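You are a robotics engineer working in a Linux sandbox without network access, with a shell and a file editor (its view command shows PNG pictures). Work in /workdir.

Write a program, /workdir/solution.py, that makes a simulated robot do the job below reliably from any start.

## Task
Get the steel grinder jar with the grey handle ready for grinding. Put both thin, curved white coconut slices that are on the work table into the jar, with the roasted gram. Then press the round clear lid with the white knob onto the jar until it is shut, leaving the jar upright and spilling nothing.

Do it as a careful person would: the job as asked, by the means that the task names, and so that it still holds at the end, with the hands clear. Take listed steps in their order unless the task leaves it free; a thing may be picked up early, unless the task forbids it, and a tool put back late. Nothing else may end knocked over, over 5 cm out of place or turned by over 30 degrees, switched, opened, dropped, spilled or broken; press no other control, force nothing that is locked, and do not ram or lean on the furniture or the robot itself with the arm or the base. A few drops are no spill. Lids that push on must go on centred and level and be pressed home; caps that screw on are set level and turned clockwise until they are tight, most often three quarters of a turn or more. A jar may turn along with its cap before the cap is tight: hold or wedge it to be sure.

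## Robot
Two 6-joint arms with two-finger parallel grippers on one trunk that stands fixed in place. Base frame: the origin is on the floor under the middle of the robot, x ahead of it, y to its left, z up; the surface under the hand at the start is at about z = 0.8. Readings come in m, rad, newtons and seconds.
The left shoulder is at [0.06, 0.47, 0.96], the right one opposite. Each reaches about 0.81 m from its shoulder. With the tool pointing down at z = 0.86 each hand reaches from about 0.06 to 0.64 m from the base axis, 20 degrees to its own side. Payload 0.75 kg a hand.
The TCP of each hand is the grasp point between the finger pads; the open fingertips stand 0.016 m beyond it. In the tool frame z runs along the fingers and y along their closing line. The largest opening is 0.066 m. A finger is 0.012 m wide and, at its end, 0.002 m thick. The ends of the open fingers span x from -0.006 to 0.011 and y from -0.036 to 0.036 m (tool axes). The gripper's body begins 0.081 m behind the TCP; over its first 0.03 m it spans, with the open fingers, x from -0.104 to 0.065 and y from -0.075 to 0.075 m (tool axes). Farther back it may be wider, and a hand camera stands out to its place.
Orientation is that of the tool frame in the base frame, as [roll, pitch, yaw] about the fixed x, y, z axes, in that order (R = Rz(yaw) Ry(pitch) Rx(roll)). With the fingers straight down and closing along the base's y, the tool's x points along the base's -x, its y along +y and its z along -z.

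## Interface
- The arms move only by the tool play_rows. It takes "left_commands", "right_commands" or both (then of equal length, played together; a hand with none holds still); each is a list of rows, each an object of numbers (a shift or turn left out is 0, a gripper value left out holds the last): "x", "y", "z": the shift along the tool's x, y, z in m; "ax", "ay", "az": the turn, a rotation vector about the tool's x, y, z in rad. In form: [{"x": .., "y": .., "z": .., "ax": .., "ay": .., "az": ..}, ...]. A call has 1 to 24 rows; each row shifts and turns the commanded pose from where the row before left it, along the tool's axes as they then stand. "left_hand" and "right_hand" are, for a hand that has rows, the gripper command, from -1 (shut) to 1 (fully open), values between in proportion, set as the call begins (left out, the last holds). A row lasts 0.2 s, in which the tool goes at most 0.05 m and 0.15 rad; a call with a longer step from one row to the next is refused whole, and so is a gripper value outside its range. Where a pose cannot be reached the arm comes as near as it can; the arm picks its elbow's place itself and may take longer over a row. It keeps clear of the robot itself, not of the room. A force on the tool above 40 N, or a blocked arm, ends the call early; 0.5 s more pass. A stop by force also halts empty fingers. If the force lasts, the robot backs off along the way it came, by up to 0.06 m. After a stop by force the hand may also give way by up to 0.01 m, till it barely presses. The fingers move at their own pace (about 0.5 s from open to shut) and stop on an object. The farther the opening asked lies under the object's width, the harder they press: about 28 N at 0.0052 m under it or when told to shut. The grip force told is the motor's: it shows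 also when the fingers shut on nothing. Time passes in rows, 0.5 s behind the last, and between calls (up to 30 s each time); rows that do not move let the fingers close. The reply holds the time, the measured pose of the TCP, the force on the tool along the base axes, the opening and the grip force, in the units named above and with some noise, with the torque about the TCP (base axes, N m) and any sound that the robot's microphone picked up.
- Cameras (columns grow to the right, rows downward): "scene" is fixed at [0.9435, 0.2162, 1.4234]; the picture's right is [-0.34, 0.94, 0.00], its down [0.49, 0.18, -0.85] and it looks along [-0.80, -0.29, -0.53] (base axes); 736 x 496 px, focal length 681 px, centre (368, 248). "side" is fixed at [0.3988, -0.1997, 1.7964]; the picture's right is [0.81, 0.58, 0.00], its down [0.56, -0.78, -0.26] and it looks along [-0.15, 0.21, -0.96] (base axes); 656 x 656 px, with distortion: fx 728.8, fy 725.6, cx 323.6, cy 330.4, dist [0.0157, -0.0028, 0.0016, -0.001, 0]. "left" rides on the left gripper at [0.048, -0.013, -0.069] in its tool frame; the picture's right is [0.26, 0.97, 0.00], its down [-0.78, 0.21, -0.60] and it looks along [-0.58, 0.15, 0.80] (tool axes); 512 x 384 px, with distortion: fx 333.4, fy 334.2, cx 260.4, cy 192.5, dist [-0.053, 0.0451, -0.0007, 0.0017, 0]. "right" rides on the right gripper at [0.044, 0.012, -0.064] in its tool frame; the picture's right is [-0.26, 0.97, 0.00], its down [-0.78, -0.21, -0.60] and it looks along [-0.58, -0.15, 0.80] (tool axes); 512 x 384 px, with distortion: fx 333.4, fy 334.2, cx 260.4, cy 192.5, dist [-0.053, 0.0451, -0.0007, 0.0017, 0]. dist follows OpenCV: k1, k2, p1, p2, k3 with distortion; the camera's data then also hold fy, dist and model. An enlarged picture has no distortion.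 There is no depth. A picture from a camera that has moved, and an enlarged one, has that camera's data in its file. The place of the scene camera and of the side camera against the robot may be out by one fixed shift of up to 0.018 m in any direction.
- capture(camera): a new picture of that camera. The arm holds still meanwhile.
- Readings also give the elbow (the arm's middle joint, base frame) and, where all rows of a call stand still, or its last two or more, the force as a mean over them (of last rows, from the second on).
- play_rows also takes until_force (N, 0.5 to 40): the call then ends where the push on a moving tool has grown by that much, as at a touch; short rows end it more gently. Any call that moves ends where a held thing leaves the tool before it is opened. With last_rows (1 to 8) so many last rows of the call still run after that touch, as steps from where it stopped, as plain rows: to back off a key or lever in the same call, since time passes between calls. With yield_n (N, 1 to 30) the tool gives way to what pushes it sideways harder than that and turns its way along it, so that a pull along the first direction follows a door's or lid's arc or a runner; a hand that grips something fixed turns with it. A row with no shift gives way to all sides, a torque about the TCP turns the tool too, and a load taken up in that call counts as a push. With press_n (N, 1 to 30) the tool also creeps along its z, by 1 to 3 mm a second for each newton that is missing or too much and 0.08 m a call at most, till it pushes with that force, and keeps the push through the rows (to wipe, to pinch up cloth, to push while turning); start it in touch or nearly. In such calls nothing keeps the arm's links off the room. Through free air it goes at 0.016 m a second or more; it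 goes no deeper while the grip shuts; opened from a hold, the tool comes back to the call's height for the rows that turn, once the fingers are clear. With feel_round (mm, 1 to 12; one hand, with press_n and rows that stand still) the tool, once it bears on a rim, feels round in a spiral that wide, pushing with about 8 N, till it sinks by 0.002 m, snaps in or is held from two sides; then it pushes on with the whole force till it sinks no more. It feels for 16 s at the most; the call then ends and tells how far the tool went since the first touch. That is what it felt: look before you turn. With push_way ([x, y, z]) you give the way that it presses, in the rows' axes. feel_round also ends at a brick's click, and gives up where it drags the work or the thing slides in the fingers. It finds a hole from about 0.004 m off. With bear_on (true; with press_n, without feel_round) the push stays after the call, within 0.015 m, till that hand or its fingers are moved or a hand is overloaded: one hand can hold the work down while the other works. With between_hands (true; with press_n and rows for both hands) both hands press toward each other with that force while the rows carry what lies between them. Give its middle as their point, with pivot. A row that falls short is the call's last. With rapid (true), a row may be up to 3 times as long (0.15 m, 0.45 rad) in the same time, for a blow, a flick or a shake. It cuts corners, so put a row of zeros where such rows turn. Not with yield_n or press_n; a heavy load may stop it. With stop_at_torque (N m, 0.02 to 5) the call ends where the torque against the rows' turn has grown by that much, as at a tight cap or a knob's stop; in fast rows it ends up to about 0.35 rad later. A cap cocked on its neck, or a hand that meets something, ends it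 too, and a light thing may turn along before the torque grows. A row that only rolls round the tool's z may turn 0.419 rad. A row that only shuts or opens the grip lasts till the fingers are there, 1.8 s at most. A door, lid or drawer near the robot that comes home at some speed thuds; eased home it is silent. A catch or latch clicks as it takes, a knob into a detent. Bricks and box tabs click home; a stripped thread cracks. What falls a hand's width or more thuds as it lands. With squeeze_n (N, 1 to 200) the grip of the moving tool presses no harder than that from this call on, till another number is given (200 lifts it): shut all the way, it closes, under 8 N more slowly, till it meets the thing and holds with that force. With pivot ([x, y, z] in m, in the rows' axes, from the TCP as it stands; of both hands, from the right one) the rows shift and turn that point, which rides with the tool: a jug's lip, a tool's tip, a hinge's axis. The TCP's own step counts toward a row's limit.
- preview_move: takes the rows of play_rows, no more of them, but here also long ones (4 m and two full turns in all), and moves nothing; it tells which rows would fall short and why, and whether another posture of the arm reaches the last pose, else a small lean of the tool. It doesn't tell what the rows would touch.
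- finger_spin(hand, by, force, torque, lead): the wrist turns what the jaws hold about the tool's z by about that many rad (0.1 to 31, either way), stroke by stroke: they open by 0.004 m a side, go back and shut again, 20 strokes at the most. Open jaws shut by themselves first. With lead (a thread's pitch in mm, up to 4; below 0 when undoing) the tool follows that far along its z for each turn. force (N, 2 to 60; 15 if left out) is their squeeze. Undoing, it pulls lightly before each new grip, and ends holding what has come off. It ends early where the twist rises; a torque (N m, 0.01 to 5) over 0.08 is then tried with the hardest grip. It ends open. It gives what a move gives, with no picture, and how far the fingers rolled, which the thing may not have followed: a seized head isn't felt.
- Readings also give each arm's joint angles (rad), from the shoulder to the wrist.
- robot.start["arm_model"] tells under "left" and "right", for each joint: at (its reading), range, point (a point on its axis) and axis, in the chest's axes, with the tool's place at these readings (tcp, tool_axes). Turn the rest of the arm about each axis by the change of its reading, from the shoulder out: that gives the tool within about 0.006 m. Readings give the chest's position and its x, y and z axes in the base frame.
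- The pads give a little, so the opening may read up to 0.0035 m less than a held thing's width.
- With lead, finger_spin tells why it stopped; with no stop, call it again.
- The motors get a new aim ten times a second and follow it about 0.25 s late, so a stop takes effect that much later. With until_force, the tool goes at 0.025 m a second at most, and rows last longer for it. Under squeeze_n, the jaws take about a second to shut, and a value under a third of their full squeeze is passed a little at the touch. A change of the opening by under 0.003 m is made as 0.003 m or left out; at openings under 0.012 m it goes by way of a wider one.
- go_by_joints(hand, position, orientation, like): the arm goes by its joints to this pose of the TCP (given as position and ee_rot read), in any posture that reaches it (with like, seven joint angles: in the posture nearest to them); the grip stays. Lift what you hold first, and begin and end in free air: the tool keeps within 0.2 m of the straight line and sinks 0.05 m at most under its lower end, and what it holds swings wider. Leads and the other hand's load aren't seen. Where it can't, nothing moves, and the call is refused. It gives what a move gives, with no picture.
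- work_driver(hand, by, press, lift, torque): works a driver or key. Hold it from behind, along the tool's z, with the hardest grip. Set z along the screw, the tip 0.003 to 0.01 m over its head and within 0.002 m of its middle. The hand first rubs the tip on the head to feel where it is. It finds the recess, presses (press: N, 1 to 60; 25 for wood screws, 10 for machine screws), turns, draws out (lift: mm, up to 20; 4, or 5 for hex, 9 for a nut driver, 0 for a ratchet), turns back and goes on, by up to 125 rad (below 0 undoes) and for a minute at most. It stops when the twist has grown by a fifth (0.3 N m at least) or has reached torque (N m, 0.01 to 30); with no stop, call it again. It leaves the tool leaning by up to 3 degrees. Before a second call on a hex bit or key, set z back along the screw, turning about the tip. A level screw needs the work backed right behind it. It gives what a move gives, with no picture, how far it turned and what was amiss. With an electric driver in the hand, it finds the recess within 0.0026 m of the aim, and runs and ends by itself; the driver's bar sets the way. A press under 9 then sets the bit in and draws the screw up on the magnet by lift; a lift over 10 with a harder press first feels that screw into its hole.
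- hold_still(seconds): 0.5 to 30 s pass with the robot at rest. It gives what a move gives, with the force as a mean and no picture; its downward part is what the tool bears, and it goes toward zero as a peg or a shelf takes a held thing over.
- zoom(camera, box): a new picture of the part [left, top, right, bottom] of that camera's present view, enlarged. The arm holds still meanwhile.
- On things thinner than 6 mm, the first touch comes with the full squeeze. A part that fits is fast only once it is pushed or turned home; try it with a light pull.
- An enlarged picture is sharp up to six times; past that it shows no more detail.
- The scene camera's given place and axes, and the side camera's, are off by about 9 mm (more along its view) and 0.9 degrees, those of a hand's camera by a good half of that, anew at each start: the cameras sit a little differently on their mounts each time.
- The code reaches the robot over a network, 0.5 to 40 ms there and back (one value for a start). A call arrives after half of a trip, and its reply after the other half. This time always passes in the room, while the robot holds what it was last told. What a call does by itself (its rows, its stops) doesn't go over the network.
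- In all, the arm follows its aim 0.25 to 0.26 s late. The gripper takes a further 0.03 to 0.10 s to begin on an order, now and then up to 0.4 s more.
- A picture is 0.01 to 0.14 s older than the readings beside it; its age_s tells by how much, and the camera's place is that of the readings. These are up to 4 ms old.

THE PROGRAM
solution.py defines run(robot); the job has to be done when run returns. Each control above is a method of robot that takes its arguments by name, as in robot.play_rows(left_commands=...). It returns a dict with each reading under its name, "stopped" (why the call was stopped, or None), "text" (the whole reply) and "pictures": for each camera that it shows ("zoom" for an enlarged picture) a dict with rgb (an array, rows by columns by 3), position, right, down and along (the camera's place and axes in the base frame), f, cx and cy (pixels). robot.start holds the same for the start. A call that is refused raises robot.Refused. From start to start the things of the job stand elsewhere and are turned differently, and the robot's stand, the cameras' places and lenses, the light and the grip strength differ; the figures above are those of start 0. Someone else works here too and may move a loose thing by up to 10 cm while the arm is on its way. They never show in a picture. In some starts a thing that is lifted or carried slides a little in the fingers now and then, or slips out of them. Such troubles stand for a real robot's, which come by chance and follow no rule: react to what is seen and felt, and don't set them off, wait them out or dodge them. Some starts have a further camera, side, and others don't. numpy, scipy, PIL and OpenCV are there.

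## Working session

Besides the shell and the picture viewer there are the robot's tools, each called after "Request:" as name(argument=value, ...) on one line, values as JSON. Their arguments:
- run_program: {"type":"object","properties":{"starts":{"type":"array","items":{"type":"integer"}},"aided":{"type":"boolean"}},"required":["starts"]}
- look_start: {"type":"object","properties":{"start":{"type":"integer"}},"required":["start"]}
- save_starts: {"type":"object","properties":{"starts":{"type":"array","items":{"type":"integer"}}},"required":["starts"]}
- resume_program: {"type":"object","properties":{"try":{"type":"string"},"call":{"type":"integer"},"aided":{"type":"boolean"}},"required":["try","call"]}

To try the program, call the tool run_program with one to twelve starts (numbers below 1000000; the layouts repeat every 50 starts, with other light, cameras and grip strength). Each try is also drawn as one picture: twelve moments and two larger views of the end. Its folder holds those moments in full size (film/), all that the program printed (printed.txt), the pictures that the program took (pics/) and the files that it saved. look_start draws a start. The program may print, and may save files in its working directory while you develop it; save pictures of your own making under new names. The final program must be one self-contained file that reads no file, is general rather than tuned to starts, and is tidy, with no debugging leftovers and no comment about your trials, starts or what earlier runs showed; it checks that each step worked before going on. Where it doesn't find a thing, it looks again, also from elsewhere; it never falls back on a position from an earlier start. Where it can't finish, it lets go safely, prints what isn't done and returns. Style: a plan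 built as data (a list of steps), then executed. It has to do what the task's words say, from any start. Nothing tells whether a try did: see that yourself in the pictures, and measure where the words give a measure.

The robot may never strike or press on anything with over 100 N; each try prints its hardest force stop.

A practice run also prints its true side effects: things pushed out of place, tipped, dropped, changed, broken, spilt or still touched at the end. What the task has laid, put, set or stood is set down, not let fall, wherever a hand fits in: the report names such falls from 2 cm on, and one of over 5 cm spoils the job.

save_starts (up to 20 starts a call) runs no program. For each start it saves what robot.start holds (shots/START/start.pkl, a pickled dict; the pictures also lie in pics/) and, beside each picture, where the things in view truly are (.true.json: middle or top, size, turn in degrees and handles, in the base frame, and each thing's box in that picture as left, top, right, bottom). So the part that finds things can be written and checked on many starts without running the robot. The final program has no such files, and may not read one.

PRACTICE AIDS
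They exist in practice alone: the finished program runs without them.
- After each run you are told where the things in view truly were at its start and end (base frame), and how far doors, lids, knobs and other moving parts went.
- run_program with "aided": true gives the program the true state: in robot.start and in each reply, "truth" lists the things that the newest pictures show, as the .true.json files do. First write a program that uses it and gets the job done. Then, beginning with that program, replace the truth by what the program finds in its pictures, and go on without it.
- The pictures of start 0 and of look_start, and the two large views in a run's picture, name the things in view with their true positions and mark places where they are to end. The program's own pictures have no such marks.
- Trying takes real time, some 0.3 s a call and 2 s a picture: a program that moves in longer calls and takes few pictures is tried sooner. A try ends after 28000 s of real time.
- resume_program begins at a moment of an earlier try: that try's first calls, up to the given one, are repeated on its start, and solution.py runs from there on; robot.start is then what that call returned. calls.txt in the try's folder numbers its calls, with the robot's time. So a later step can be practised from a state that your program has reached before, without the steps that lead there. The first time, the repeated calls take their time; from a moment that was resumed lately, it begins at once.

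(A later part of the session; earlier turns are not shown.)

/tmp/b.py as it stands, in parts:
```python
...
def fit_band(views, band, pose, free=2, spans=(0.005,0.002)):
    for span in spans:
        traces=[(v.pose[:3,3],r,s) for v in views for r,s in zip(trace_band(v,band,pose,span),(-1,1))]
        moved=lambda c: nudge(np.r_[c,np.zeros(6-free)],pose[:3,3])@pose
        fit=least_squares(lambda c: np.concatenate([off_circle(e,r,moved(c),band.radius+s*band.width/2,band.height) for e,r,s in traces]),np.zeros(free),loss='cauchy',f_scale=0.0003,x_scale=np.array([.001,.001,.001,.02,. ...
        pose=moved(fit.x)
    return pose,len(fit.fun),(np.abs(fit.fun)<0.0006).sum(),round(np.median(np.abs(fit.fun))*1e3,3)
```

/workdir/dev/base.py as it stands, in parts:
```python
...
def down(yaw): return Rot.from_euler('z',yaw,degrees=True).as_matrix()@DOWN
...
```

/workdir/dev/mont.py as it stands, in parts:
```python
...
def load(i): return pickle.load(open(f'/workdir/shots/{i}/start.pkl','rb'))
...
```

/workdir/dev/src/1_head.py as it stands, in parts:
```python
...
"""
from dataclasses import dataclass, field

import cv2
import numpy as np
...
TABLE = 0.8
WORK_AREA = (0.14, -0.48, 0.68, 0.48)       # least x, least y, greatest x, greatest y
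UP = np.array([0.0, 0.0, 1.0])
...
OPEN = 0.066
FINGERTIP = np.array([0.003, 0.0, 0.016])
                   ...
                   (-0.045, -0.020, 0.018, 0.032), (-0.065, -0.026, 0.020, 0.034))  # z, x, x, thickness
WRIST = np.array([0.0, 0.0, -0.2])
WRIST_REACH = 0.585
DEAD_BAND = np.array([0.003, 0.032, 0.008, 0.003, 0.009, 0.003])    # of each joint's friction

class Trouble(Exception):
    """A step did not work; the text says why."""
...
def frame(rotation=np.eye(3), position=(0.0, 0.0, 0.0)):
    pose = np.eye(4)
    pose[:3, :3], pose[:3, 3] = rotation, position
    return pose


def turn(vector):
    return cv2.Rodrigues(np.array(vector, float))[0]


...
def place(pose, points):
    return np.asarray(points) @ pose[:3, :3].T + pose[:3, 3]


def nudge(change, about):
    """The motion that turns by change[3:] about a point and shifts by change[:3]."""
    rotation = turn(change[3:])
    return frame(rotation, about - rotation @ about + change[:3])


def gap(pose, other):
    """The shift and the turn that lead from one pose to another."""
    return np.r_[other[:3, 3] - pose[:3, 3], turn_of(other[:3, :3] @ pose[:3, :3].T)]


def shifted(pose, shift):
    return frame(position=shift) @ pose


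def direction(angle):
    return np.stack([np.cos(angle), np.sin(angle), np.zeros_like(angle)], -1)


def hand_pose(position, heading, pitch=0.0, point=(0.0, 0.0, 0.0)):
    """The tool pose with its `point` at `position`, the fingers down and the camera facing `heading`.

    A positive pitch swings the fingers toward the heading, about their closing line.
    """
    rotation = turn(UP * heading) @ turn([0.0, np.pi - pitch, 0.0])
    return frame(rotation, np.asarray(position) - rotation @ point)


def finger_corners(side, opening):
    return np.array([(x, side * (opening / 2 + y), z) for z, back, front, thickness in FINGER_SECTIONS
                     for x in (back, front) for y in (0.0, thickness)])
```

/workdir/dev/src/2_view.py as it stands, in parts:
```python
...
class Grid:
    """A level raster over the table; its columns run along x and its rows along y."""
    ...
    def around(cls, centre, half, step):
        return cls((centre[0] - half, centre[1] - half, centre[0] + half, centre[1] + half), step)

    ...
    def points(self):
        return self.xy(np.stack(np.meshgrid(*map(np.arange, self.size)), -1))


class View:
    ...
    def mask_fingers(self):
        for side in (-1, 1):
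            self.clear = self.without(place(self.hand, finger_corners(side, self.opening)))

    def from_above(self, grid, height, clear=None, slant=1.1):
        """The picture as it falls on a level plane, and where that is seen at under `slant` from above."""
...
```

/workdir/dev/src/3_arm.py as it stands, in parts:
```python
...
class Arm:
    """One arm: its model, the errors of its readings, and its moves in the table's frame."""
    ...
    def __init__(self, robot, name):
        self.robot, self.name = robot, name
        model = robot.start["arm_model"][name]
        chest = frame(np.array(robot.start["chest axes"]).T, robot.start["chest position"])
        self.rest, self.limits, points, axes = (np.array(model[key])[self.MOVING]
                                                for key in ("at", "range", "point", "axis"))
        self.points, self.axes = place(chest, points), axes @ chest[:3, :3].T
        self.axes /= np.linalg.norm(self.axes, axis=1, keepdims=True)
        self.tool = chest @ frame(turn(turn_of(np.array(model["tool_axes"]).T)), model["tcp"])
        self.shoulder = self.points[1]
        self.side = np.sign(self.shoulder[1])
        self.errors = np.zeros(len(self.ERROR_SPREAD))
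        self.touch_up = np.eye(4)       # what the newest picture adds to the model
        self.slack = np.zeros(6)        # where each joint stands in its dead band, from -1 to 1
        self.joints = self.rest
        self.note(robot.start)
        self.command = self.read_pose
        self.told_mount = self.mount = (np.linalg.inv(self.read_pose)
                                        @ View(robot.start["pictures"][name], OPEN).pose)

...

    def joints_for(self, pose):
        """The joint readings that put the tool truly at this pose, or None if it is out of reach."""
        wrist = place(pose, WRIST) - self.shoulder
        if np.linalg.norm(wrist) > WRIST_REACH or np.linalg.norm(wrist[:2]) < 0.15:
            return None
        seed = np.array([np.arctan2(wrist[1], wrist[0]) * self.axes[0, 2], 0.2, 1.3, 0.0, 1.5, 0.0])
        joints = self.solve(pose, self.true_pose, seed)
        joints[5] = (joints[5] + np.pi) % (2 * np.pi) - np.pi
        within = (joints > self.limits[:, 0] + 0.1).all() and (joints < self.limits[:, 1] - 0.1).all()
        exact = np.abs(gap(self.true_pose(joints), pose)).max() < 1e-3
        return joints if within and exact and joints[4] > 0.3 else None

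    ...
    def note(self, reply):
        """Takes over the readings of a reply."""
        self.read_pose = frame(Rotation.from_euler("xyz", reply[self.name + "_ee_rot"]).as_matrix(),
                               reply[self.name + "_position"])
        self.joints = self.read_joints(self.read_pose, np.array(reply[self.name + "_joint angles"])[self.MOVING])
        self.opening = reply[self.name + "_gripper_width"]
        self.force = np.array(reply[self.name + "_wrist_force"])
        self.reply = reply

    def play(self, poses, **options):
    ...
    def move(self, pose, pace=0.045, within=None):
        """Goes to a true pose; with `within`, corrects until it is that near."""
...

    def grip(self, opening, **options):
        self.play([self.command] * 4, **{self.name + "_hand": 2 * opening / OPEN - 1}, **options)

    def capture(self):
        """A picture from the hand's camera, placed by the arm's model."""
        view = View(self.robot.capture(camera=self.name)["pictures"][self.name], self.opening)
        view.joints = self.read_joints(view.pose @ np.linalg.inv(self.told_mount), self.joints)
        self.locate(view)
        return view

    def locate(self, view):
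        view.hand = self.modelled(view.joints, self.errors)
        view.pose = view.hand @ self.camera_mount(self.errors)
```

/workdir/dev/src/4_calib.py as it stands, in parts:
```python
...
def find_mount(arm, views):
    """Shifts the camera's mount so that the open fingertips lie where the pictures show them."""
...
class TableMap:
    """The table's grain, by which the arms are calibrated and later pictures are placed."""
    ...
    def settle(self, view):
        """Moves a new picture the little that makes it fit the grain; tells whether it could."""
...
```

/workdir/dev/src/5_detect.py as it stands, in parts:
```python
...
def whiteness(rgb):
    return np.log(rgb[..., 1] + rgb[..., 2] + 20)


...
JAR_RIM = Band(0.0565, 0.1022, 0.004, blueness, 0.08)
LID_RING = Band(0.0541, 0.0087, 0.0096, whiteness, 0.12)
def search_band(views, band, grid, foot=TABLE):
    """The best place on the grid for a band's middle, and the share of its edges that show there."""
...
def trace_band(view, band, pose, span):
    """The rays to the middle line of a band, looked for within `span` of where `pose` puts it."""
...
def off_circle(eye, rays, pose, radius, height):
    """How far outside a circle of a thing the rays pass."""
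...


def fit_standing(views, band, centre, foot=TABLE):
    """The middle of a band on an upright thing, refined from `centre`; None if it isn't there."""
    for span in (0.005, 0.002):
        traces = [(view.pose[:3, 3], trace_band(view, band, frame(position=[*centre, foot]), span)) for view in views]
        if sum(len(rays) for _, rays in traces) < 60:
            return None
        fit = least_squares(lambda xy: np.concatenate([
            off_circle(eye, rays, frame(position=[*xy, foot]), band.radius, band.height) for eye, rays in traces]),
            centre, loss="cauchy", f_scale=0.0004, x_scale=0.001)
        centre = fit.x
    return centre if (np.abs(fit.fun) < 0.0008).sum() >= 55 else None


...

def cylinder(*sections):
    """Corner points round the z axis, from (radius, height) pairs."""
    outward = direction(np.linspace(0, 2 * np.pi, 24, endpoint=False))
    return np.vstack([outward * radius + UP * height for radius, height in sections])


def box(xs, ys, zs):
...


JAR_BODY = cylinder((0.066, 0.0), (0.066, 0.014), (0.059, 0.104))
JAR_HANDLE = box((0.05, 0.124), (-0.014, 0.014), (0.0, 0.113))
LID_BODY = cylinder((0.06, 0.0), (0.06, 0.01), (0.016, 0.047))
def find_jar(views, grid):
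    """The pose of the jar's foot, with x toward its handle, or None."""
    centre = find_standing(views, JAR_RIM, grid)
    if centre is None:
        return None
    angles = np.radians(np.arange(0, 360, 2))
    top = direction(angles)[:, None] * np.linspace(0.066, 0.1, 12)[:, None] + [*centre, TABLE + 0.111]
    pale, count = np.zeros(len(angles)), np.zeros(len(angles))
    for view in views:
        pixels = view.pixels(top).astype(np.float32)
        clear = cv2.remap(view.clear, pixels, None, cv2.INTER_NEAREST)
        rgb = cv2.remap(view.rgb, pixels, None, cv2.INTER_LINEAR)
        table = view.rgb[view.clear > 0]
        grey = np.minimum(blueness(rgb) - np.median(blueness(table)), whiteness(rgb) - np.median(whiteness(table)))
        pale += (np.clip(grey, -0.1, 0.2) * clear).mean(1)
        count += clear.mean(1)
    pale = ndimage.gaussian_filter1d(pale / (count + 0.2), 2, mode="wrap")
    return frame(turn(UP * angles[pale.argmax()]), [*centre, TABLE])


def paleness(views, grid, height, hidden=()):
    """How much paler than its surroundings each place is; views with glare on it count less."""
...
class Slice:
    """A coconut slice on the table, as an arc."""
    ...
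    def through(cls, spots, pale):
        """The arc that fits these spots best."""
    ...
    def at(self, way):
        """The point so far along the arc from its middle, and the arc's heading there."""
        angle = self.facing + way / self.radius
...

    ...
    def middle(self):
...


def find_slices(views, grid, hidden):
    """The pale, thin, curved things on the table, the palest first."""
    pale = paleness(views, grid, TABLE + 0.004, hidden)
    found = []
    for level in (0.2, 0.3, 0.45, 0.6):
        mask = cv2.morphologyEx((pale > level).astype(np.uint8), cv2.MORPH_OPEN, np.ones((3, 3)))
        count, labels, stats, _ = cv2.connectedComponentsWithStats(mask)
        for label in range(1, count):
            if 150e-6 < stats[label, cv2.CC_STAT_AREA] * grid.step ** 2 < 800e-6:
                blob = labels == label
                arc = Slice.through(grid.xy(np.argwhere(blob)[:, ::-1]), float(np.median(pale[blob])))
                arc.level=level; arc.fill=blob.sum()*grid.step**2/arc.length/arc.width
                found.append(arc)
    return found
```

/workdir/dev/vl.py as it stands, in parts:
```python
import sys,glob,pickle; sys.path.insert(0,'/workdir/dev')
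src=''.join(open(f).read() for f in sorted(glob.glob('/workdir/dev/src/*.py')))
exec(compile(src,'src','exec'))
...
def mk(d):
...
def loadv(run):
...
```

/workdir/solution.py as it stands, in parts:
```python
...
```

View /workdir/dev/a.png

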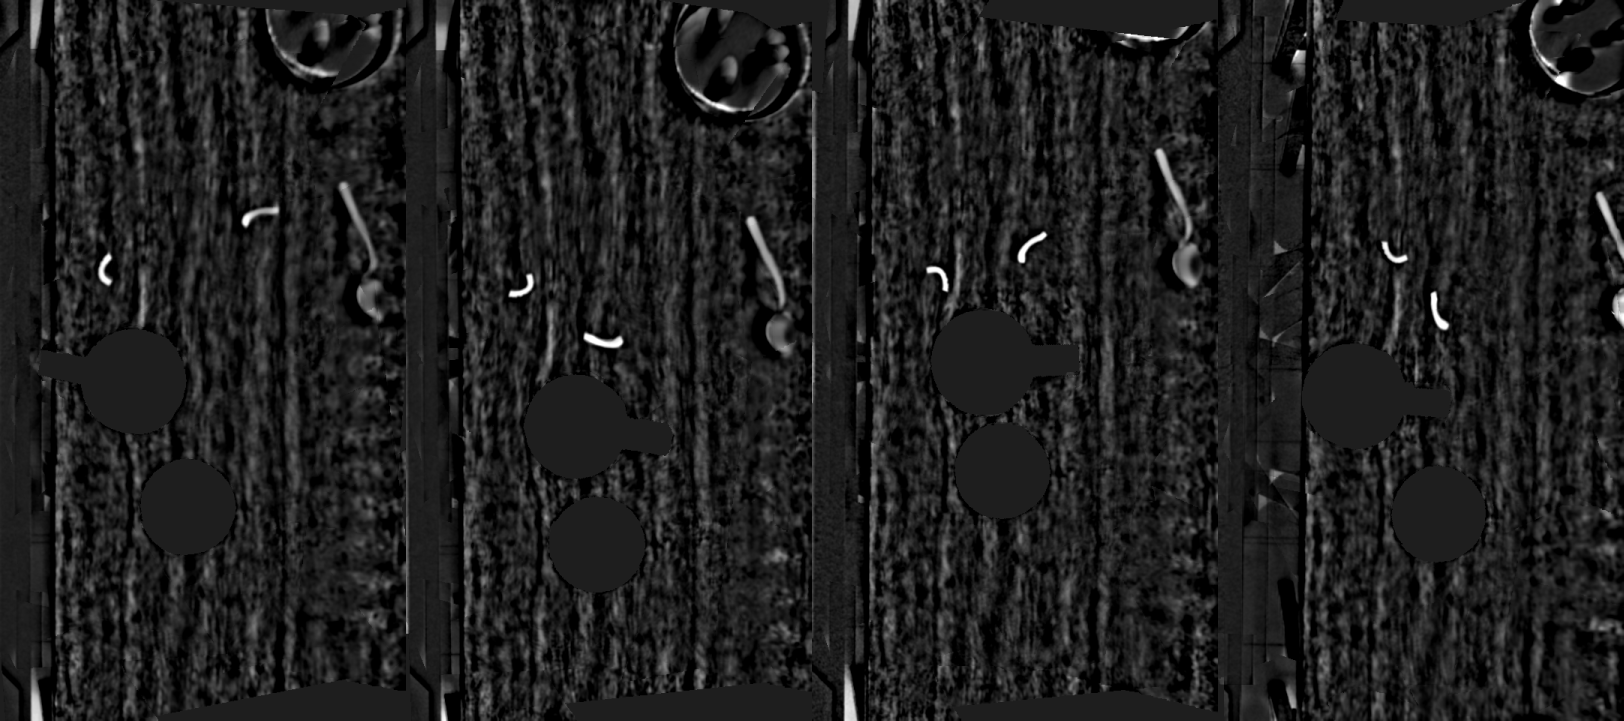

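```bash
cd /workdir; python3 - <<'E'
import re
p='/workdir/dev/src/'
s=open(p+'1_head.py').read()
s=s.replace("from dataclasses import dataclass, field\n","from dataclasses import dataclass\nfrom itertools import product\n")
s=s.replace('''WRIST = np.array([0.0, 0.0, -0.2])
WRIST_REACH = 0.585
''','''CAMERA = np.array([0.046, 0.0, -0.067])
WRIST = np.array([0.0, 0.0, -0.2])
WRIST_REACH = 0.585
CRUISE = 1.19       # the wrist's height at which the hand and its load pass over everything
''')
s=s.replace('''def hand_pose(position, heading, pitch=0.0, point=(0.0, 0.0, 0.0)):
    """The tool pose with its `point` at `position`, the fingers down and the camera facing `heading`.

    A positive pitch swings the fingers toward the heading, about their closing line.
    """
    rotation = turn(UP * heading) @ turn([0.0, np.pi - pitch, 0.0])
''','''def tilt_of(pose):
    return float(np.arccos(min(pose[2, 2], 1.0)))


def apart(point, other):
    """The distance between two points as seen from above."""
    return float(np.hypot(point[0] - other[0], point[1] - other[1]))


def hand_pose(position, heading, pitch=0.0, roll=0.0, point=(0.0, 0.0, 0.0)):
    """The tool pose with its `point` at `position`, the fingers down and the camera facing `heading`.

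    A positive pitch swings the fingers toward the heading, about their closing line; a roll
    swings them sideways.
    """
    rotation = turn(UP * heading) @ turn([roll, 0.0, 0.0]) @ turn([0.0, np.pi - pitch, 0.0])
''')
open(p+'1_head.py','w').write(s)

s=open(p+'3_arm.py').read()
s=s.replace('''        self.joints = self.rest
        self.note(robot.start)''','''        self.joints = self.rest
        self.load = None                # the thing in the fingers
        self.snapped = False            # whether a snap was heard since this was last cleared
        self.note(robot.start)''')
s=s.replace('''        self.reply = reply
''','''        self.snapped |= any("heard" in line and "snap" in line for line in reply["text"].splitlines())
        self.reply = reply
''')
s=s.replace('''    def joints_for(self, pose):
        """The joint readings that put the tool truly at this pose, or None if it is out of reach."""
        wrist = place(pose, WRIST) - self.shoulder
        if np.linalg.norm(wrist) > WRIST_REACH or np.linalg.norm(wrist[:2]) < 0.15:
            return None
''','''    def wrist(self, pose):
        """The wrist's place at this tool pose, from the shoulder."""
        return place(pose, WRIST) - self.shoulder

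    def twist(self, pose):
        """Roughly the last joint's angle at this pose."""
        return np.angle((pose[1, 1] - 1j * pose[0, 1]) / (self.wrist(pose)[:2] @ [1, 1j]))

    def raised(self, pose, height):
        """The pose so much higher, and drawn toward the shoulder if it would be out of reach."""
        wrist = self.wrist(pose) + UP * height
        share = np.sqrt(max((WRIST_REACH - 0.002) ** 2 - wrist[2] ** 2, 0.0)) / np.linalg.norm(wrist[:2])
        return shifted(pose, np.r_[wrist[:2] * min(share - 1, 0.0), height])

    def way_up(self, pose):
        """Poses that lead from this one up to cruising height."""
        return [self.raised(pose, height) for height in np.linspace(0, max(CRUISE - place(pose, WRIST)[2], 0), 7)]

    def joints_for(self, pose):
        """The joint readings that put the tool truly at this pose, or None if it is out of reach."""
        wrist = self.wrist(pose)
        if np.linalg.norm(wrist) > WRIST_REACH + 0.005 or np.linalg.norm(wrist[:2]) < 0.15:
            return None
''')
s=s.replace('''    def grip(self, opening''','''    def lower(self, pose, step=0.003):
        """Goes straight down toward a pose until it is there or blocked; tells how much is left."""
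        stalls = 0
        while (left := self.pose[2, 3] - pose[2, 3]) > 0.0005 and stalls < 3:
            self.move(shifted(pose, UP * max(left - max(step, left - 4 * step), 0.0)), 0.012)
            stalls = stalls + 1 if left - (self.pose[2, 3] - pose[2, 3]) < 0.0004 else 0
        return left

    def rise(self):
        """Goes up to cruising height."""
        if place(self.pose, WRIST)[2] < CRUISE - 0.01:
            way = self.way_up(self.pose)
            self.move(way[2], 0.015)
            self.move(way[-1], 0.025)

    def travel(self, pose):
        """Goes at cruising height to the top of the way down to a pose."""
        self.rise()
        self.move(self.way_up(pose)[-1], 0.045 if self.load is None else 0.03)

    def park(self):
        self.travel(hand_pose([0.26, self.side * 0.5, 1.08], 0.0))

    def grip(self, opening''')
open(p+'3_arm.py','w').write(s)

s=open(p+'5_detect.py').read()
a=s.index('def fit_standing('); b=s.index('def cylinder(')
s=s[:a]+'''def fit_band(views, band, pose, free=2, spans=(0.005, 0.002)):
    """The pose of a band's thing, refined from `pose`; None if it isn't there.

    Of x, y, z and the two tilts, the first `free` may change.
    """
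    scale = np.array([0.001, 0.001, 0.001, 0.02, 0.02])[:free]
    for span in spans:
        traces = [(view.pose[:3, 3], trace_band(view, band, pose, span)) for view in views]
        if sum(len(rays) for _, rays in traces) < 45:
            return None

        def moved(change):
            return nudge(np.r_[change, np.zeros(6 - free)], pose[:3, 3]) @ pose

        def misses(change):
            return np.concatenate([off_circle(eye, rays, moved(change), band.radius, band.height)
                                   for eye, rays in traces] + [0.00002 * change / scale])

        fit = least_squares(misses, np.zeros(free), loss="cauchy", f_scale=0.0004, x_scale=scale)
        pose = moved(fit.x)
    return pose if (np.abs(fit.fun[:-free]) < 0.0008).sum() >= 45 else None


def find_standing(views, band, grid, foot=TABLE, free=2):
    centre, score = search_band(views, band, grid, foot)
    return fit_band(views, band, frame(position=[*centre, foot]), free) if score > 0.3 else None


'''+s[b:]
s=s.replace('''    centre = find_standing(views, JAR_RIM, grid)
    if centre is None:
        return None
    angles''','''    jar = find_standing(views, JAR_RIM, grid)
    if jar is None:
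        return None
    angles''')
s=s.replace("+ [*centre, TABLE + 0.111]","+ jar[:3, 3] + UP * 0.111")
s=s.replace("return frame(turn(UP * angles[pale.argmax()]), [*centre, TABLE])","return frame(turn(UP * angles[pale.argmax()]), jar[:3, 3])")
a=s.index('def find_slices(')
s=s[:a]+'''def blobs(mask, grid, least, most):
    """The connected parts of a mask whose area lies between these limits."""
    count, labels, stats, _ = cv2.connectedComponentsWithStats(
        cv2.morphologyEx(mask.astype(np.uint8), cv2.MORPH_OPEN, np.ones((3, 3))))
    return [np.nonzero(labels == label) for label in range(1, count)
            if least < stats[label, cv2.CC_STAT_AREA] * grid.step ** 2 < most]


def find_slices(views, grid, hidden):
    """The pale, thin, curved things on the table, the palest first."""
    pale = paleness(views, grid, TABLE + 0.004, hidden)
    found = []
    for level in (0.35, 0.25, 0.5, 0.18):
        for blob in blobs(pale > level, grid, 200e-6, 750e-6):
            arc = Slice.through(grid.xy(np.transpose(blob[::-1])), float(np.median(pale[blob])))
            solid = len(blob[0]) * grid.step ** 2 > 0.75 * arc.length * arc.width
            shaped = 0.012 < arc.radius < 0.058 and 0.038 < arc.length < 0.068 and 0.0045 < arc.width < 0.012
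            if solid and shaped and arc.paleness > 0.33 and all(apart(arc.middle, old.middle) > 0.008 for old in found):
                found.append(arc)
    return sorted(found, key=lambda arc: -arc.paleness)


def shows_slice(view, arc):
    """Whether a picture from close by still shows something pale where a slice was."""
    pixels = view.pixels([arc.at(way)[0] + UP * 0.004 for way in np.linspace(-0.018, 0.018, 19)]).astype(np.float32)
    clear = cv2.remap(view.clear, pixels[None], None, cv2.INTER_NEAREST)[0] > 0
    shade = whiteness(cv2.remap(view.rgb, pixels[None], None, cv2.INTER_LINEAR))[0]
    table = np.percentile(whiteness(view.rgb[view.clear > 0]), 30)
    return not clear.any() or np.percentile(shade[clear], 25) > table + 0.25


def slices_in_jar(view, jar):
    """How many slices lie on the gram, and the spots that they cover, in the jar's frame."""
    grid = Grid.around(jar[:2, 3], 0.052, 0.0005)
    rgb, seen = view.from_above(grid, GRAM + 0.004)
    radii = np.linalg.norm(grid.points() - jar[:2, 3], axis=-1)
    seen &= radii < 0.05
    shade = cv2.GaussianBlur(whiteness(rgb), (0, 0), 2)
    parts = blobs(seen & (shade > np.median(shade[seen]) + 0.4), grid, 150e-6, 1.0)
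    count = sum(1 + (len(part[0]) * grid.step ** 2 > 620e-6) for part in parts)
    spots = np.vstack([np.zeros((0, 2))] + [grid.xy(np.transpose(part[::-1])[::10]) for part in parts])
    return count, place(np.linalg.inv(jar), np.c_[spots, np.full(len(spots), GRAM)])
'''
s=s.replace('''JAR_BODY = cylinder(''','''GRAM = TABLE + 0.054        # the top of the gram in the jar
SEAT = 0.0995               # of the lid's foot over the jar's, before it is pressed home
JAR_BODY = cylinder(''')
open(p+'5_detect.py','w').write(s)
E
cat > dev/src/6_plan.py <<'E'


# ------------------------------------------------------------------------ choosing hand poses

PITCHES = np.radians([0, -10, 10, -20, 20, -30, 30])
HEADINGS = np.radians(np.arange(0, 360, 15))
NO_POINTS = np.zeros((0, 3))
SLICE_OPENING = 0.022
LID_OPENING = 0.055
KNOB = np.array([0.0, 0.0, 0.045])      # where the TCP grips the lid, from the lid's foot


@dataclass
class Option:
    """A pose of the hand for some purpose; the more awkward, the more it costs."""
    cost: float
    pose: np.ndarray
    pitch: float = 0.0


@dataclass
class Load:
    """A thing in the fingers."""
    pitch: float
    foot: np.ndarray        # the point that it stands on, in the tool frame
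    points: np.ndarray      # its outline, in the tool frame


def hand_surface(opening):
    """Points all over the fingers, the camera and the gripper's body."""
    sections = [finger_corners(side, opening).reshape(-1, 4, 3) for side in (-1, 1)]
    fingers = [np.linspace(finger[:-1], finger[1:], 6).reshape(-1, 3) for finger in sections]
    body = box(np.linspace(-0.104, 0.065, 15), np.linspace(-0.075, 0.075, 13), (-0.081, -0.1))
    camera = box(np.linspace(0.025, 0.075, 5), np.linspace(-0.04, 0.04, 7), (-0.05, -0.065))
    return np.vstack(fingers + [body, camera])


def clearance(points, jar, lid=None):
    """The least distance from these points to the jar and the lid."""
    def over(sideways, upward):
        return np.hypot(np.maximum(sideways, 0), np.maximum(upward, 0)).min()

    x, y, z = place(np.linalg.inv(jar), points).T
    radius = np.hypot(x, y)
    least = min(over(np.abs(radius - 0.056) - 0.004, z - 0.104), over(radius - 0.066, z - 0.04),
                over(np.maximum(np.abs(x - 0.089) - 0.036, np.abs(y) - 0.016), z - 0.113))
    if lid is not None:
        x, y, z = place(np.linalg.inv(lid), points).T
        least = min(least, over(np.hypot(x, y) - 0.06, z - 0.02), over(np.hypot(x, y) - 0.016, z - 0.047))
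    return least


def slice_grasps(arc, pitch):
    """Grasps across a slice, with the fingertips on the table."""
    for way, flip, skew, roll in product((0.0, -0.006, 0.006, -0.012, 0.012), (0.0, np.pi),
                                         np.radians([0, -15, 15]), np.radians([0, -5, 5, -10, 10])):
        point, heading = arc.at(way)
        lift = 0.005 * abs(np.sin(pitch)) + (SLICE_OPENING / 2 + 0.002) * abs(np.sin(roll))
        cost = 5 * abs(pitch) + 20 * abs(roll) + 120 * abs(way) + 6 * abs(skew)
        yield Option(cost, hand_pose(point + UP * lift, heading + flip + skew, pitch, roll, FINGERTIP), pitch)


def slice_drops(jar, held_pitch, taken):
    """Poses that hold a slice just over the gram, if possible beside the `taken` spots."""
    taken = cKDTree(place(jar, np.vstack([taken, np.zeros(3)]))[:, :2])
    for heading, (ahead, aside) in product(HEADINGS, product((0.0, -0.007, 0.007), (0.0, -0.014, 0.014))):
        point = np.r_[jar[:2, 3], GRAM + 0.011] + ahead * direction(heading) + aside * direction(heading + np.pi / 2)
        line = point + np.linspace(-0.02, 0.02, 9)[:, None] * direction(heading)
        overlap = np.mean(taken.query(line[:, :2])[0] < 0.012)
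        for pitch, roll in product(PITCHES[np.abs(PITCHES - held_pitch) < np.radians(25)], np.radians([0, -10, 10])):
            cost = 2 * abs(pitch) + 3 * abs(pitch - held_pitch) + 4 * abs(roll) + 3 * overlap
            yield Option(cost, hand_pose(point, heading, pitch, roll, FINGERTIP), pitch)


def knob_grasps(lid, pitch):
    """Grasps on the knob of a lid at this pose; leaning toward the camera spoils its view."""
    for heading in HEADINGS:
        yield Option(3 * abs(pitch) + 10 * max(pitch, 0), lid @ hand_pose(KNOB, heading, pitch, point=(0.002, 0, 0)), pitch)


def viewpoints(target, distance, slant, pitch):
    """Poses from which the hand's camera sees a target at this distance and slant from above."""
    for heading in HEADINGS:
        eye = target + distance * (UP * np.cos(slant) - direction(heading) * np.sin(slant))
        yield Option(distance * 10 + slant * 5, hand_pose(eye, heading, pitch, point=CAMERA), pitch)


def cheapest(arm, options, body, jar, lid=None):
    """The cheapest option that an arm can come down to with `body` clear of jar and lid, or None."""
    twist, ranked = arm.twist(arm.pose), []
    for option in options:
        stretch = np.linalg.norm(arm.wrist(option.pose) + UP * 0.02)
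        if stretch < WRIST_REACH - 0.003 and abs(arm.twist(option.pose)) < 2.9:
            strain = 40 * max(stretch - 0.565, 0) + 0.2 * abs(arm.twist(option.pose) - twist)
            ranked.append(Option(option.cost + strain, option.pose, option.pitch))
    ranked.sort(key=lambda option: option.cost)
    best = None
    for option in ranked:
        if best and option.cost >= best.cost:
            break
        if clearance(place(option.pose, body), jar, lid) > 0.005:
            way = arm.way_up(option.pose)
            room = clearance(np.vstack([place(pose, body) for pose in way]), jar, lid)
            option.cost += 400 * max(0.014 - room, 0)
            if room > 0.005 and (not best or option.cost < best.cost):
                if arm.joints_for(way[0]) is not None and arm.joints_for(way[-1]) is not None:
                    best = option
    return best
E
cat > dev/src/7_job.py <<'E'


# ----------------------------------------------------------------------------------- the job

# Poses of the left hand for looking over the table (x, y, z, heading and pitch in degrees);
# the right hand mirrors them.
SURVEY = ((0.20, 0.27, 1.10, -15, -12), (0.22, 0.08, 1.08, -15, -12), (0.38, 0.36, 1.08, -105, -10),
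          (0.36, 0.20, 1.00, -95, 0), (0.50, 0.22, 1.02, 175, -10), (0.34, 0.04, 1.00, 70, -5))
SURVEY_SHIFTS = ((0.0, 0.0), (0.0, 0.05), (-0.02, 0.1))     # later surveys look from elsewhere
SPARE_SPOTS = tuple(product(np.arange(0.28, 0.47, 0.02), np.arange(-0.26, 0.27, 0.02)))
HANDOVER_COST = 15.0


class Job:
    """What is known of the things, and the actions that the plan is made of."""

    def __init__(self, robot):
        self.robot = robot
        self.arms = [Arm(robot, name) for name in ("left", "right")]
        self.table = None
        self.surveys = 0
        self.jar = self.lid = None      # poses of their feet
        self.slices = []                # those on the table
        self.loaded = 0                 # the slices seen in the jar
        self.taken = NO_POINTS          # the spots in the jar that these cover
        self.snapped = False            # the lid has been heard to go home
        self.shut = False               # it has also been seen to sit right
        self.parked = False

    def other(self, arm):
        return self.arms[arm is self.arms[0]]

    # Looking.

    def look(self, arm):
        """A picture from a hand, placed by the table's grain; it also refines the hand's pose."""
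        view = arm.capture()
        view.mask_fingers()
        modelled = view.hand
        if self.table.settle(view):
            arm.touch_up = view.hand @ np.linalg.inv(modelled)
        else:
            view.hand, view.pose = arm.touch_up @ view.hand, arm.touch_up @ view.pose
        return view

    def sweep(self, arm, take):
        """Pictures of the table from all round, each made by take()."""
        ahead, aside = SURVEY_SHIFTS[self.surveys % len(SURVEY_SHIFTS)]
        views = []
        for x, y, z, heading, pitch in SURVEY:
            arm.move(hand_pose([x + ahead, arm.side * (y + aside), z], arm.side * np.radians(heading), np.radians(pitch)))
            views.append(take())
        arm.park()
        return views

    def calibrate(self):
        """Calibrates both arms on their first sweeps, and gives the pictures of these."""
        shots = []
        for arm in self.arms:
            views = self.sweep(arm, arm.capture)
            find_mount(arm, views)
            for view in views:
                arm.locate(view)
                view.mask_fingers()
                shots.append((arm, view))
        self.table = TableMap(shots)
        return [view for _, view in shots]

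    def survey(self):
        """Finds the jar, the lid and the slices anew."""
        for arm in self.arms:
            arm.park()
            arm.grip(OPEN)
        if self.table is None:
            views = self.calibrate()
        else:
            views = [view for arm in self.arms for view in self.sweep(arm, lambda: self.look(arm))]
        self.surveys += 1
        self.slices = []
        area = Grid(WORK_AREA, 0.002)
        jar, self.lid = find_jar(views, area), find_standing(views, LID_RING, area)
        if self.lid is None and self.jar is not None:
            self.lid = find_standing(views, LID_RING, Grid.around(self.jar[:2, 3], 0.06, 0.002), TABLE + SEAT, 5)
            jar = self.jar if jar is None and self.lid is not None else jar
        if jar is None or self.lid is None:
            raise Trouble(f"the {'jar' if jar is None else 'lid'} is not in sight")
        self.jar = jar
        if self.loaded < 2:
            hidden = place(jar, JAR_BODY), place(jar, JAR_HANDLE), place(self.lid, LID_BODY)
            self.slices = find_slices(views, Grid(WORK_AREA, 0.001), hidden)
            if len(self.slices) + self.loaded < 2:
                self.count_slices()

    def look_down(self, target):
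        """A picture from straight over a target, by the hand that gets there best."""
        options = [option for slant, pitch in ((0, -25), (6, -20), (12, -10))
                   for option in viewpoints(target, 0.23, np.radians(slant), np.radians(pitch))]
        choices = [(cheapest(arm, options, hand_surface(OPEN), self.jar), arm) for arm in self.arms]
        choices = [(option.cost + 3 * apart(arm.pose[:3, 3], target), option, arm) for option, arm in choices if option]
        if not choices:
            raise Trouble("no hand can look into the jar")
        _, option, arm = min(choices, key=lambda choice: choice[0])
        self.post_watcher(arm, option.pose[:3, 3])
        arm.grip(OPEN)
        arm.travel(option.pose)
        return self.look(arm), arm

    def count_slices(self):
        view, arm = self.look_down(np.r_[self.jar[:2, 3], GRAM])
        self.check_jar([view, self.look(self.other(arm))])
        self.loaded, self.taken = slices_in_jar(view, self.jar)

    def post_watcher(self, worker, *places):
        """Brings the other hand to where it sees the jar and keeps off the worker at these places."""
        watcher, rim = self.other(worker), self.jar[:3, 3] + UP * 0.1
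        options = [option for distance, slant, pitch in ((0.4, 49, 20), (0.47, 49, 20), (0.5, 58, 28))
                   for option in viewpoints(rim, distance, np.radians(slant), np.radians(pitch))
                   if all(apart(option.pose[:3, 3], spot) > 0.22 and watcher.side * (option.pose[1, 3] - spot[1]) > 0.15
                          for spot in (rim,) + places)]
        for option in options:
            option.cost += 3 * apart(option.pose[:3, 3], watcher.pose[:3, 3]) - 8 * watcher.side * (option.pose[1, 3] - rim[1])
        choice = cheapest(watcher, options, hand_surface(OPEN), self.jar)
        if choice is None:
            watcher.park()
        elif np.abs(gap(watcher.pose, choice.pose)).max() > 0.03:
            watcher.travel(choice.pose)

    def check_jar(self, views):
        """Measures the jar anew in these pictures; tells whether it has stayed where it was."""
        jar = fit_band(views, JAR_RIM, self.jar)
        if jar is None:
            jar = find_jar(views, Grid.around(self.jar[:2, 3], 0.12, 0.002))
        if jar is None:
            raise Trouble("the jar is no longer in sight")
        stayed = apart(jar[:3, 3], self.jar[:3, 3]) < 0.004
        self.jar = jar
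        return stayed

    # Picking up and putting down.

    def choose_pick(self, grasps, goals, opening, lid):
        """The arm and the grasp by which a thing is best brought to its goal, or else handed over."""
        body, plans = hand_surface(opening), []
        for pitch, arm in product(PITCHES, self.arms):
            least = min([plan[0] for plan in plans], default=np.inf)
            grasp = cheapest(arm, (option for option in grasps(pitch) if option.cost < least), body, self.jar, lid)
            if grasp and grasp.cost < least:
                goal = cheapest(arm, goals(pitch), body, self.jar)
                plans.append((grasp.cost + (goal.cost if goal else HANDOVER_COST), arm, grasp))
        if not plans:
            raise Trouble("no hand can get at it")
        return min(plans, key=lambda plan: plan[0])[1:]

    def approach(self, arm, grasp, opening, height):
        """Brings the open hand to `height` over a grasp, and gives its picture from there."""
        self.post_watcher(arm, grasp.pose[:3, 3])
        arm.rise()
        arm.grip(opening)
        arm.travel(grasp.pose)
        if apart(grasp.pose[:3, 3], self.jar[:3, 3]) < 0.33 and self.lid[2, 3] < TABLE + SEAT / 2:
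            if not self.check_jar([self.look(arm), self.look(self.other(arm))]):
                raise Trouble("the jar has been moved")
        arm.move(arm.way_up(grasp.pose)[4], 0.03)
        arm.move(arm.raised(grasp.pose, height), 0.02)
        return self.look(arm)

    def take(self, arm, grasp, widths, foot, points):
        """Shuts the fingers on a thing of a width between `widths`, and lifts it."""
        arm.grip(0.0)
        if not widths[0] < arm.opening < widths[1]:
            width = arm.opening
            arm.grip(max(SLICE_OPENING, min(width + 0.015, OPEN)))
            raise Trouble(f"the fingers closed to {width * 1000:.0f} mm")
        to_tool = np.linalg.inv(arm.pose)
        arm.load = Load(grasp.pitch, place(to_tool, foot), place(to_tool, points))
        arm.rise()
        self.check_load(arm)

    @staticmethod
    def check_load(arm):
        if arm.opening < 0.0025:
            arm.load = None
            raise Trouble("it has slipped from the fingers")

    @staticmethod
    def let_go(arm):
        arm.grip(min(arm.opening + 0.012, OPEN))
        arm.load = None
        arm.rise()

    def bring(self, arm, goals, body):
        """Carries the load over the jar, wherever that now is; gives the best of goals(), if any."""
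        for _ in range(3):
            goal = cheapest(arm, goals(), body, self.jar)
            if goal is None:
                return None
            self.post_watcher(arm)
            arm.travel(goal.pose)
            self.check_load(arm)
            before, views = self.jar, [self.look(arm), self.look(self.other(arm))]
            if self.check_jar(views):
                return shifted(goal.pose, self.jar[:3, 3] - before[:3, 3])
        raise Trouble("the jar does not stay put")

    def set_down(self, arm):
        """Puts the load on a free spot of the table, within reach of the arm nearest to the jar."""
        shoulder = min((each.shoulder for each in self.arms), key=lambda point: apart(point, self.jar[:3, 3]))
        options = []
        for x, y in SPARE_SPOTS:
            spot = np.array([x, y, TABLE])
            room = clearance(LID_BODY + spot, self.jar, self.lid)
            if room > 0.015 and all(apart(spot, arc.middle) > 0.1 for arc in self.slices):
                cost = 50 * max(apart(spot, shoulder), 0.48) + 50 * max(0.06 - room, 0) + apart(spot, arm.pose[:3, 3])
                options += [Option(cost, hand_pose(spot, heading, arm.load.pitch, point=arm.load.foot))
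                            for heading in HEADINGS]
        spot = cheapest(arm, options, np.vstack([hand_surface(arm.opening), arm.load.points]), self.jar, self.lid)
        if spot is None:
            raise Trouble("there is no free spot to put it down")
        self.other(arm).park()
        arm.travel(spot.pose)
        arm.move(arm.raised(spot.pose, 0.02), 0.02)
        arm.lower(shifted(spot.pose, -UP * 0.002))
        self.let_go(arm)

    def free_hands(self):
        """Puts down whatever is held, and takes the hands up."""
        for arm in self.arms:
            if arm.load is not None and (arm.opening < 0.0025 or self.snapped):
                self.let_go(arm)
            arm.rise()
            if arm.load is not None:
                self.set_down(arm)

    # The slices.

    def load_slice(self):
        """Brings one slice from the table onto the gram."""
        if not self.slices:
            raise Trouble("no slice is in sight on the table")
        arc = self.slices.pop(0)
        arm, grasp = self.choose_pick(lambda pitch: slice_grasps(arc, pitch),
                                      lambda pitch: slice_drops(self.jar, pitch, self.taken), SLICE_OPENING, self.lid)
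        if not shows_slice(self.approach(arm, grasp, SLICE_OPENING, 0.028), arc):
            raise Trouble("the slice is no longer where it was")
        if arm.lower(shifted(grasp.pose, -UP * 0.001)) > 0.005:
            raise Trouble("a finger has landed on something")
        outline = np.array([arc.at(way)[0] for way in np.linspace(-0.55, 0.55, 11) * arc.length])
        self.take(arm, grasp, (0.0025, 0.014), place(grasp.pose, FINGERTIP), outline + UP * 0.003)

        body = np.vstack([hand_surface(arm.opening + 0.012), arm.load.points])
        drop = self.bring(arm, lambda: slice_drops(self.jar, grasp.pitch, self.taken), body)
        if drop is None:
            return self.set_down(arm)
        arm.move(arm.way_up(drop)[3], 0.02, within=0.003)
        arm.move(arm.raised(drop, 0.015), 0.012)
        if arm.lower(drop, 0.005) > 0.006:
            raise Trouble("the hand does not get down to the gram")
        self.let_go(arm)
        self.count_slices()

    # The lid.

    def held_lid(self, arm):
        """The lid's pose in the tool frame: its tilt as the other hand sees it, its place as this one does."""
        own, other = self.look(arm), self.look(self.other(arm))
        lid = fit_band([own, other], LID_RING, own.hand @ self.grip, 5, (0.012, 0.005, 0.002))
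        if lid is None:
            raise Trouble("the lid does not show in the fingers")
        for view, free in ((other, 5), (own, 3)):
            refined = fit_band([view], LID_RING, lid, free, (0.003, 0.002))
            lid = lid if refined is None else refined
        self.grip = np.linalg.inv(own.hand) @ lid
        return lid

    def seated_hand(self, arm, shift):
        """The hand's pose, turned as little as may be, that puts the lid level on the jar."""
        lid = arm.pose @ self.grip
        change = np.r_[self.jar[:3, 3] + UP * SEAT + shift - lid[:3, 3], np.cross(lid[:3, 2], UP)]
        return nudge(change, lid[:3, 3]) @ arm.pose

    def press(self, arm):
        """Presses straight down, harder and harder, until the lid snaps home."""
        start = arm.pose
        for _ in range(14):
            if arm.snapped or arm.force[2] > 30:
                break
            arm.move(shifted(start, UP * (arm.pose[2, 3] - start[2, 3] - 0.004)), 0.012)
        self.snapped = arm.snapped

    def close_jar(self):
        """Takes the lid by its knob, sets it on the jar and presses it home."""
        seats = lambda pitch: knob_grasps(frame(position=self.jar[:3, 3] + UP * SEAT), pitch)
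        arm, grasp = self.choose_pick(lambda pitch: knob_grasps(self.lid, pitch), seats, LID_OPENING, None)
        lid = fit_band([self.approach(arm, grasp, LID_OPENING, 0.03)], LID_RING, self.lid, 3)
        if lid is None:
            raise Trouble("the lid is no longer where it was")
        grasp.pose = shifted(grasp.pose, lid[:3, 3] - self.lid[:3, 3])
        if arm.lower(grasp.pose) > 0.003:
            raise Trouble("a finger has landed on something")
        arm.move(grasp.pose, 0.012, within=0.0015)
        self.grip, self.lid = np.linalg.inv(arm.pose) @ lid, None
        self.take(arm, grasp, (0.022, 0.035), lid[:3, 3], place(lid, LID_BODY))

        shift = np.zeros(3)
        arm.snapped = False
        for _ in range(4):
            if self.bring(arm, lambda: seats(grasp.pitch), hand_surface(arm.opening)) is None:
                return self.set_down(arm)
            for height in (0.02, 0.01):
                self.held_lid(arm)
                arm.move(shifted(self.seated_hand(arm, shift), UP * height), 0.012, within=0.002)
            self.held_lid(arm)
            if arm.lower(shifted(self.seated_hand(arm, shift), -UP * 0.002), 0.002) < 0.005:
                self.press(arm)
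            if self.snapped:
                break
            shift = shift + 0.03 * np.r_[self.held_lid(arm)[:2, 2], 0.0].clip(-0.04, 0.04)
        else:
            raise Trouble("the lid does not go home")
        self.lid = arm.pose @ self.grip
        arm.move(shifted(arm.pose, UP * 0.0005), 0.012)
        self.let_go(arm)
        self.check_lid()

    def check_lid(self):
        view, arm = self.look_down(self.lid[:3, 3] - UP * 0.04)
        lid = fit_band([view, self.look(self.other(arm))], LID_RING, self.lid, 5)
        self.shut = self.snapped and lid is not None and tilt_of(lid) < 0.04 and lid[2, 3] < TABLE + SEAT + 0.002

    def clear_hands(self):
        for arm in self.arms:
            arm.park()
        self.parked = True


@dataclass(frozen=True)
class Step:
    name: str
    act: object
    done: object
    tries: int


PLAN = [
    Step("find the jar, its lid and the slices", Job.survey, lambda job: job.lid is not None and job.slices, 4),
    Step("put the first slice into the jar", Job.load_slice, lambda job: job.loaded >= 1, 6),
    Step("put the second slice into the jar", Job.load_slice, lambda job: job.loaded >= 2, 6),
    Step("press the lid shut", Job.close_jar, lambda job: job.shut, 6),
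    Step("take the hands clear", Job.clear_hands, lambda job: job.parked, 2),
]


def carry_out(job, step):
    """Tries a step until its check holds; before each further try, looks at everything anew."""
    for attempt in range(step.tries):
        try:
            if attempt:
                job.free_hands()
                job.survey()
            if not step.done(job):
                step.act(job)
            if step.done(job):
                return True
        except (Trouble, job.robot.Refused) as trouble:
            print(f"{step.name}: {trouble}")
    return False


def run(robot):
    job = Job(robot)
    for index, step in enumerate(PLAN):
        if not carry_out(job, step):
            for tidy_up in (job.free_hands, job.clear_hands):
                try:
                    tidy_up()
                except (Trouble, robot.Refused) as trouble:
                    print(f"while stopping: {trouble}")
            print("Not done: " + "; ".join(later.name for later in PLAN[index:]) + ".")
            return
    print("Done: both slices are in the jar and its lid is shut.")
E
cat > dev/dbg.py <<'E'


# ==== dev wrapper
import pickle, time
np.set_printoptions(linewidth=200, suppress=True, precision=4)
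_LOG=open('log.txt','w'); _V=[]; _ST={'truth':None,'last':{},'t':0}
def _log(*a): print('%6.1f'%_ST['t'],*a,file=_LOG,flush=True)
def _mm(x): return (np.asarray(x)*1e3).round(1)
def _wrap(cls,name,post):
    f=getattr(cls,name) if cls else globals()[name]
    def g(*a,**k):
        t=time.process_time()
        try: r=f(*a,**k)
        except Trouble as e: _log('!!',name,e); raise
        post(r,time.process_time()-t,*a,**k); return r
    if cls: setattr(cls,name,g)
    else: globals()[name]=g
def _truth(rep):
    for t in rep.get('truth') or []:
        if t['name'] in('coconut slice','jar spindle','grinder jar lid'):
            k=t['name']+str(t.get('size',[0])[0] if t['name']=='coconut slice' else ''); c=np.array(t['centre']); o=_ST['last'].get(k)
            if o is None or np.abs(o[0]-c).max()>0.0009 or o[1]!=t.get('tilt'):
                _ST['last'][k]=(c,t.get('tilt')); _log('      truth',k,c,t.get('tilt'),t.get('yaw'))
def _note(r,dt,arm,rep):
    _ST['t']=rep['t']; ex=[l for l in rep['text'].split('\n') if not l.startswith(('left','right','chest','t:'))]
    _log('    ',arm.name[0],_mm(arm.pose[:3,3]),'F',arm.force,'w',arm.opening,rep.get('stopped') or '',ex or ''); _truth(rep)
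_wrap(Arm,'note',_note)
def _look(v,dt,job,arm):
    _V.append(v); _log('look',len(_V)-1,arm.name,'matched',getattr(job.table,'matched',None),'touch',_mm(gap(arm.modelled(arm.joints,arm.errors),arm.pose)))
_wrap(Job,'look',_look)
_wrap(Job,'calibrate',lambda r,dt,job:(_V.extend(r),_log('calib %.1fs'%dt,job.table.links,np.round(np.percentile(job.table.misses,[50,100]),2))))
_wrap(Job,'survey',lambda r,dt,job:_log('survey %.1fs'%dt,'jar',_mm(job.jar[:2,3]),round(np.degrees(np.arctan2(job.jar[1,0],job.jar[0,0]))),'lid',_mm(job.lid[:3,3]),[(_mm(a.middle[:2]).tolist(),_mm([a.radius,a.length,a.width]).tolist(),round(a.paleness,2)) for a in job.slices]))
_wrap(Job,'choose_pick',lambda r,dt,job,*a:_log('pick %.1fs'%dt,r[0].name,_mm(r[1].pose[:3,3]),'pitch',round(np.degrees(r[1].pitch)),'roll',round(np.degrees(r[1].pose[2,1])),'twist %.1f cost %.1f'%(r[0].twist(r[1].pose),r[1].cost)))
_wrap(Job,'bring',lambda r,dt,job,arm,*a:_log('bring %.1fs'%dt,None if r is None else (_mm(r[:3,3]-job.jar[:3,3]),'pitch',round(-np.degrees(np.arcsin(r[2,0]))),'roll',round(np.degrees(r[2,1])),'twist %.1f'%arm.twist(r))))
_wrap(Job,'check_jar',lambda r,dt,job,*a:_log('jar',r,_mm(job.jar[:2,3])))
_wrap(Job,'count_slices',lambda r,dt,job:_log('count',job.loaded,len(job.taken)*2.5))
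_wrap(Job,'held_lid',lambda r,dt,job,arm:_log('held lid',_mm(r[:3,3]-job.jar[:3,3]),np.degrees(r[:2,2]).round(2),'in hand',_mm(job.grip[:3,3]),np.degrees(job.grip[:2,2]).round(2)))
_wrap(Job,'press',lambda r,dt,job,arm:_log('pressed',job.snapped,arm.force))
_wrap(Job,'set_down',lambda r,dt,job,arm:_log('set down'))
_wrap(Arm,'lower',lambda r,dt,arm,p,*a:_log('lowered',_mm(gap(p,arm.pose))))
_wrap(None,'shows_slice',lambda r,dt,*a:_log('shows',r))
_wrap(None,'fit_band',lambda r,dt,v,b,p,free=2,*a:_log('  fit',len(v),'jar' if b is JAR_RIM else 'lid',free,None if r is None else (_mm(r[:3,3]),np.degrees(r[:2,2]).round(2))))
_run=run
def run(robot):
    try: _run(robot)
    finally:
        pickle.dump(dict(survey=[],extra=[dict(v.__dict__,rgb=v.rgb.astype('u1')) for v in _V],truth=robot.start.get('truth')),open('views.pkl','wb'))
E
cat > dev/build.sh <<'E'
#!/bin/bash
# no arg: final; "dbg": with logging wrapper; further args: more files appended
cd /workdir; cat dev/src/*.py > solution.py; for f in "$@"; do cat dev/$f.py >> solution.py; done; python3 -c "import ast;ast.parse(open('solution.py').read())"
E
dev/build.sh dbg; wc -l solution.py; python3 - <<'E'
exec(open('dev/vl.py').read())
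from mont import load
class Rb: start=load(0)
a=Arm(Rb,'right'); import time
for h in (0,1,-2,2.8):
    p=hand_pose([0.35,-0.1,0.9],h); print(a.twist(p),a.joints_for(p))
S,X,T=loadv('011_start0'); G=Grid(WORK_AREA,0.002); jar=find_jar(S,G); lid=find_standing(S,LID_RING,G)
j=Job(Rb); j.jar=jar; j.lid=lid; F=find_slices(S,Grid(WORK_AREA,.001),[place(jar,JAR_BODY)]); print(F)
for arc in F:
    t=time.time(); r=j.choose_pick(lambda p:slice_grasps(arc,p),lambda p:slice_drops(jar,p,j.taken),SLICE_OPENING,lid); print(time.time()-t,r[0].name,r[1])
E
```

```text
1303 solution.py
-0.9058905882859217 [0.9058 0.4655 1.451  0.0006 1.2258 0.9049]
0.09410941171407824 [ 0.9059  0.4654  1.451  -0.0001  1.2261 -0.0947]
-2.9058905882859216 [0.9058 0.4651 1.4516 0.0002 1.2243 2.905 ]
1.8941094117140782 [ 0.906   0.4651  1.4516 -0.0008  1.2248 -1.8944]
[Slice(centre=array([ 0.2937, -0.1201]), radius=np.float64(0.01903907231998707), facing=np.float64(-3.139513525926966), length=np.float64(0.046791395768805685), width=np.float64(0.008063921937272761), paleness=0.681201593885955), Slice(centre=array([ 0.4968, -0.163 ]), radius=np.float64(0.037503411375175405), facing=np.float64(-1.9808583984462886), length=np.float64(0.057586882911916236), width=np.float64(0.008656766347616505), paleness=0.5071052635994725)]
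0.5845792293548584 right Option(cost=np.float64(0.30834243439705444), pose=array([[-0.0021,  1.    ,  0.    ,  0.2747],
       [ 1.    ,  0.0021, -0.    , -0.1231],
       [-0.    ,  0.    , -1.    ,  0.816 ],
       [ 0.    ,  0.    ,  0.    ,  1.    ]]), pitch=np.float64(0.0))
0.8826553821563721 right Option(cost=np.float64(0.012972523073716503), pose=array([[-0.9171,  0.3987,  0.    ,  0.4846],
       [ 0.3987,  0.9171, -0.    , -0.1986],
       [-0.    ,  0.    , -1.    ,  0.816 ],
       [ 0.    ,  0.    ,  0.    ,  1.    ]]), pitch=np.float64(0.0))
```

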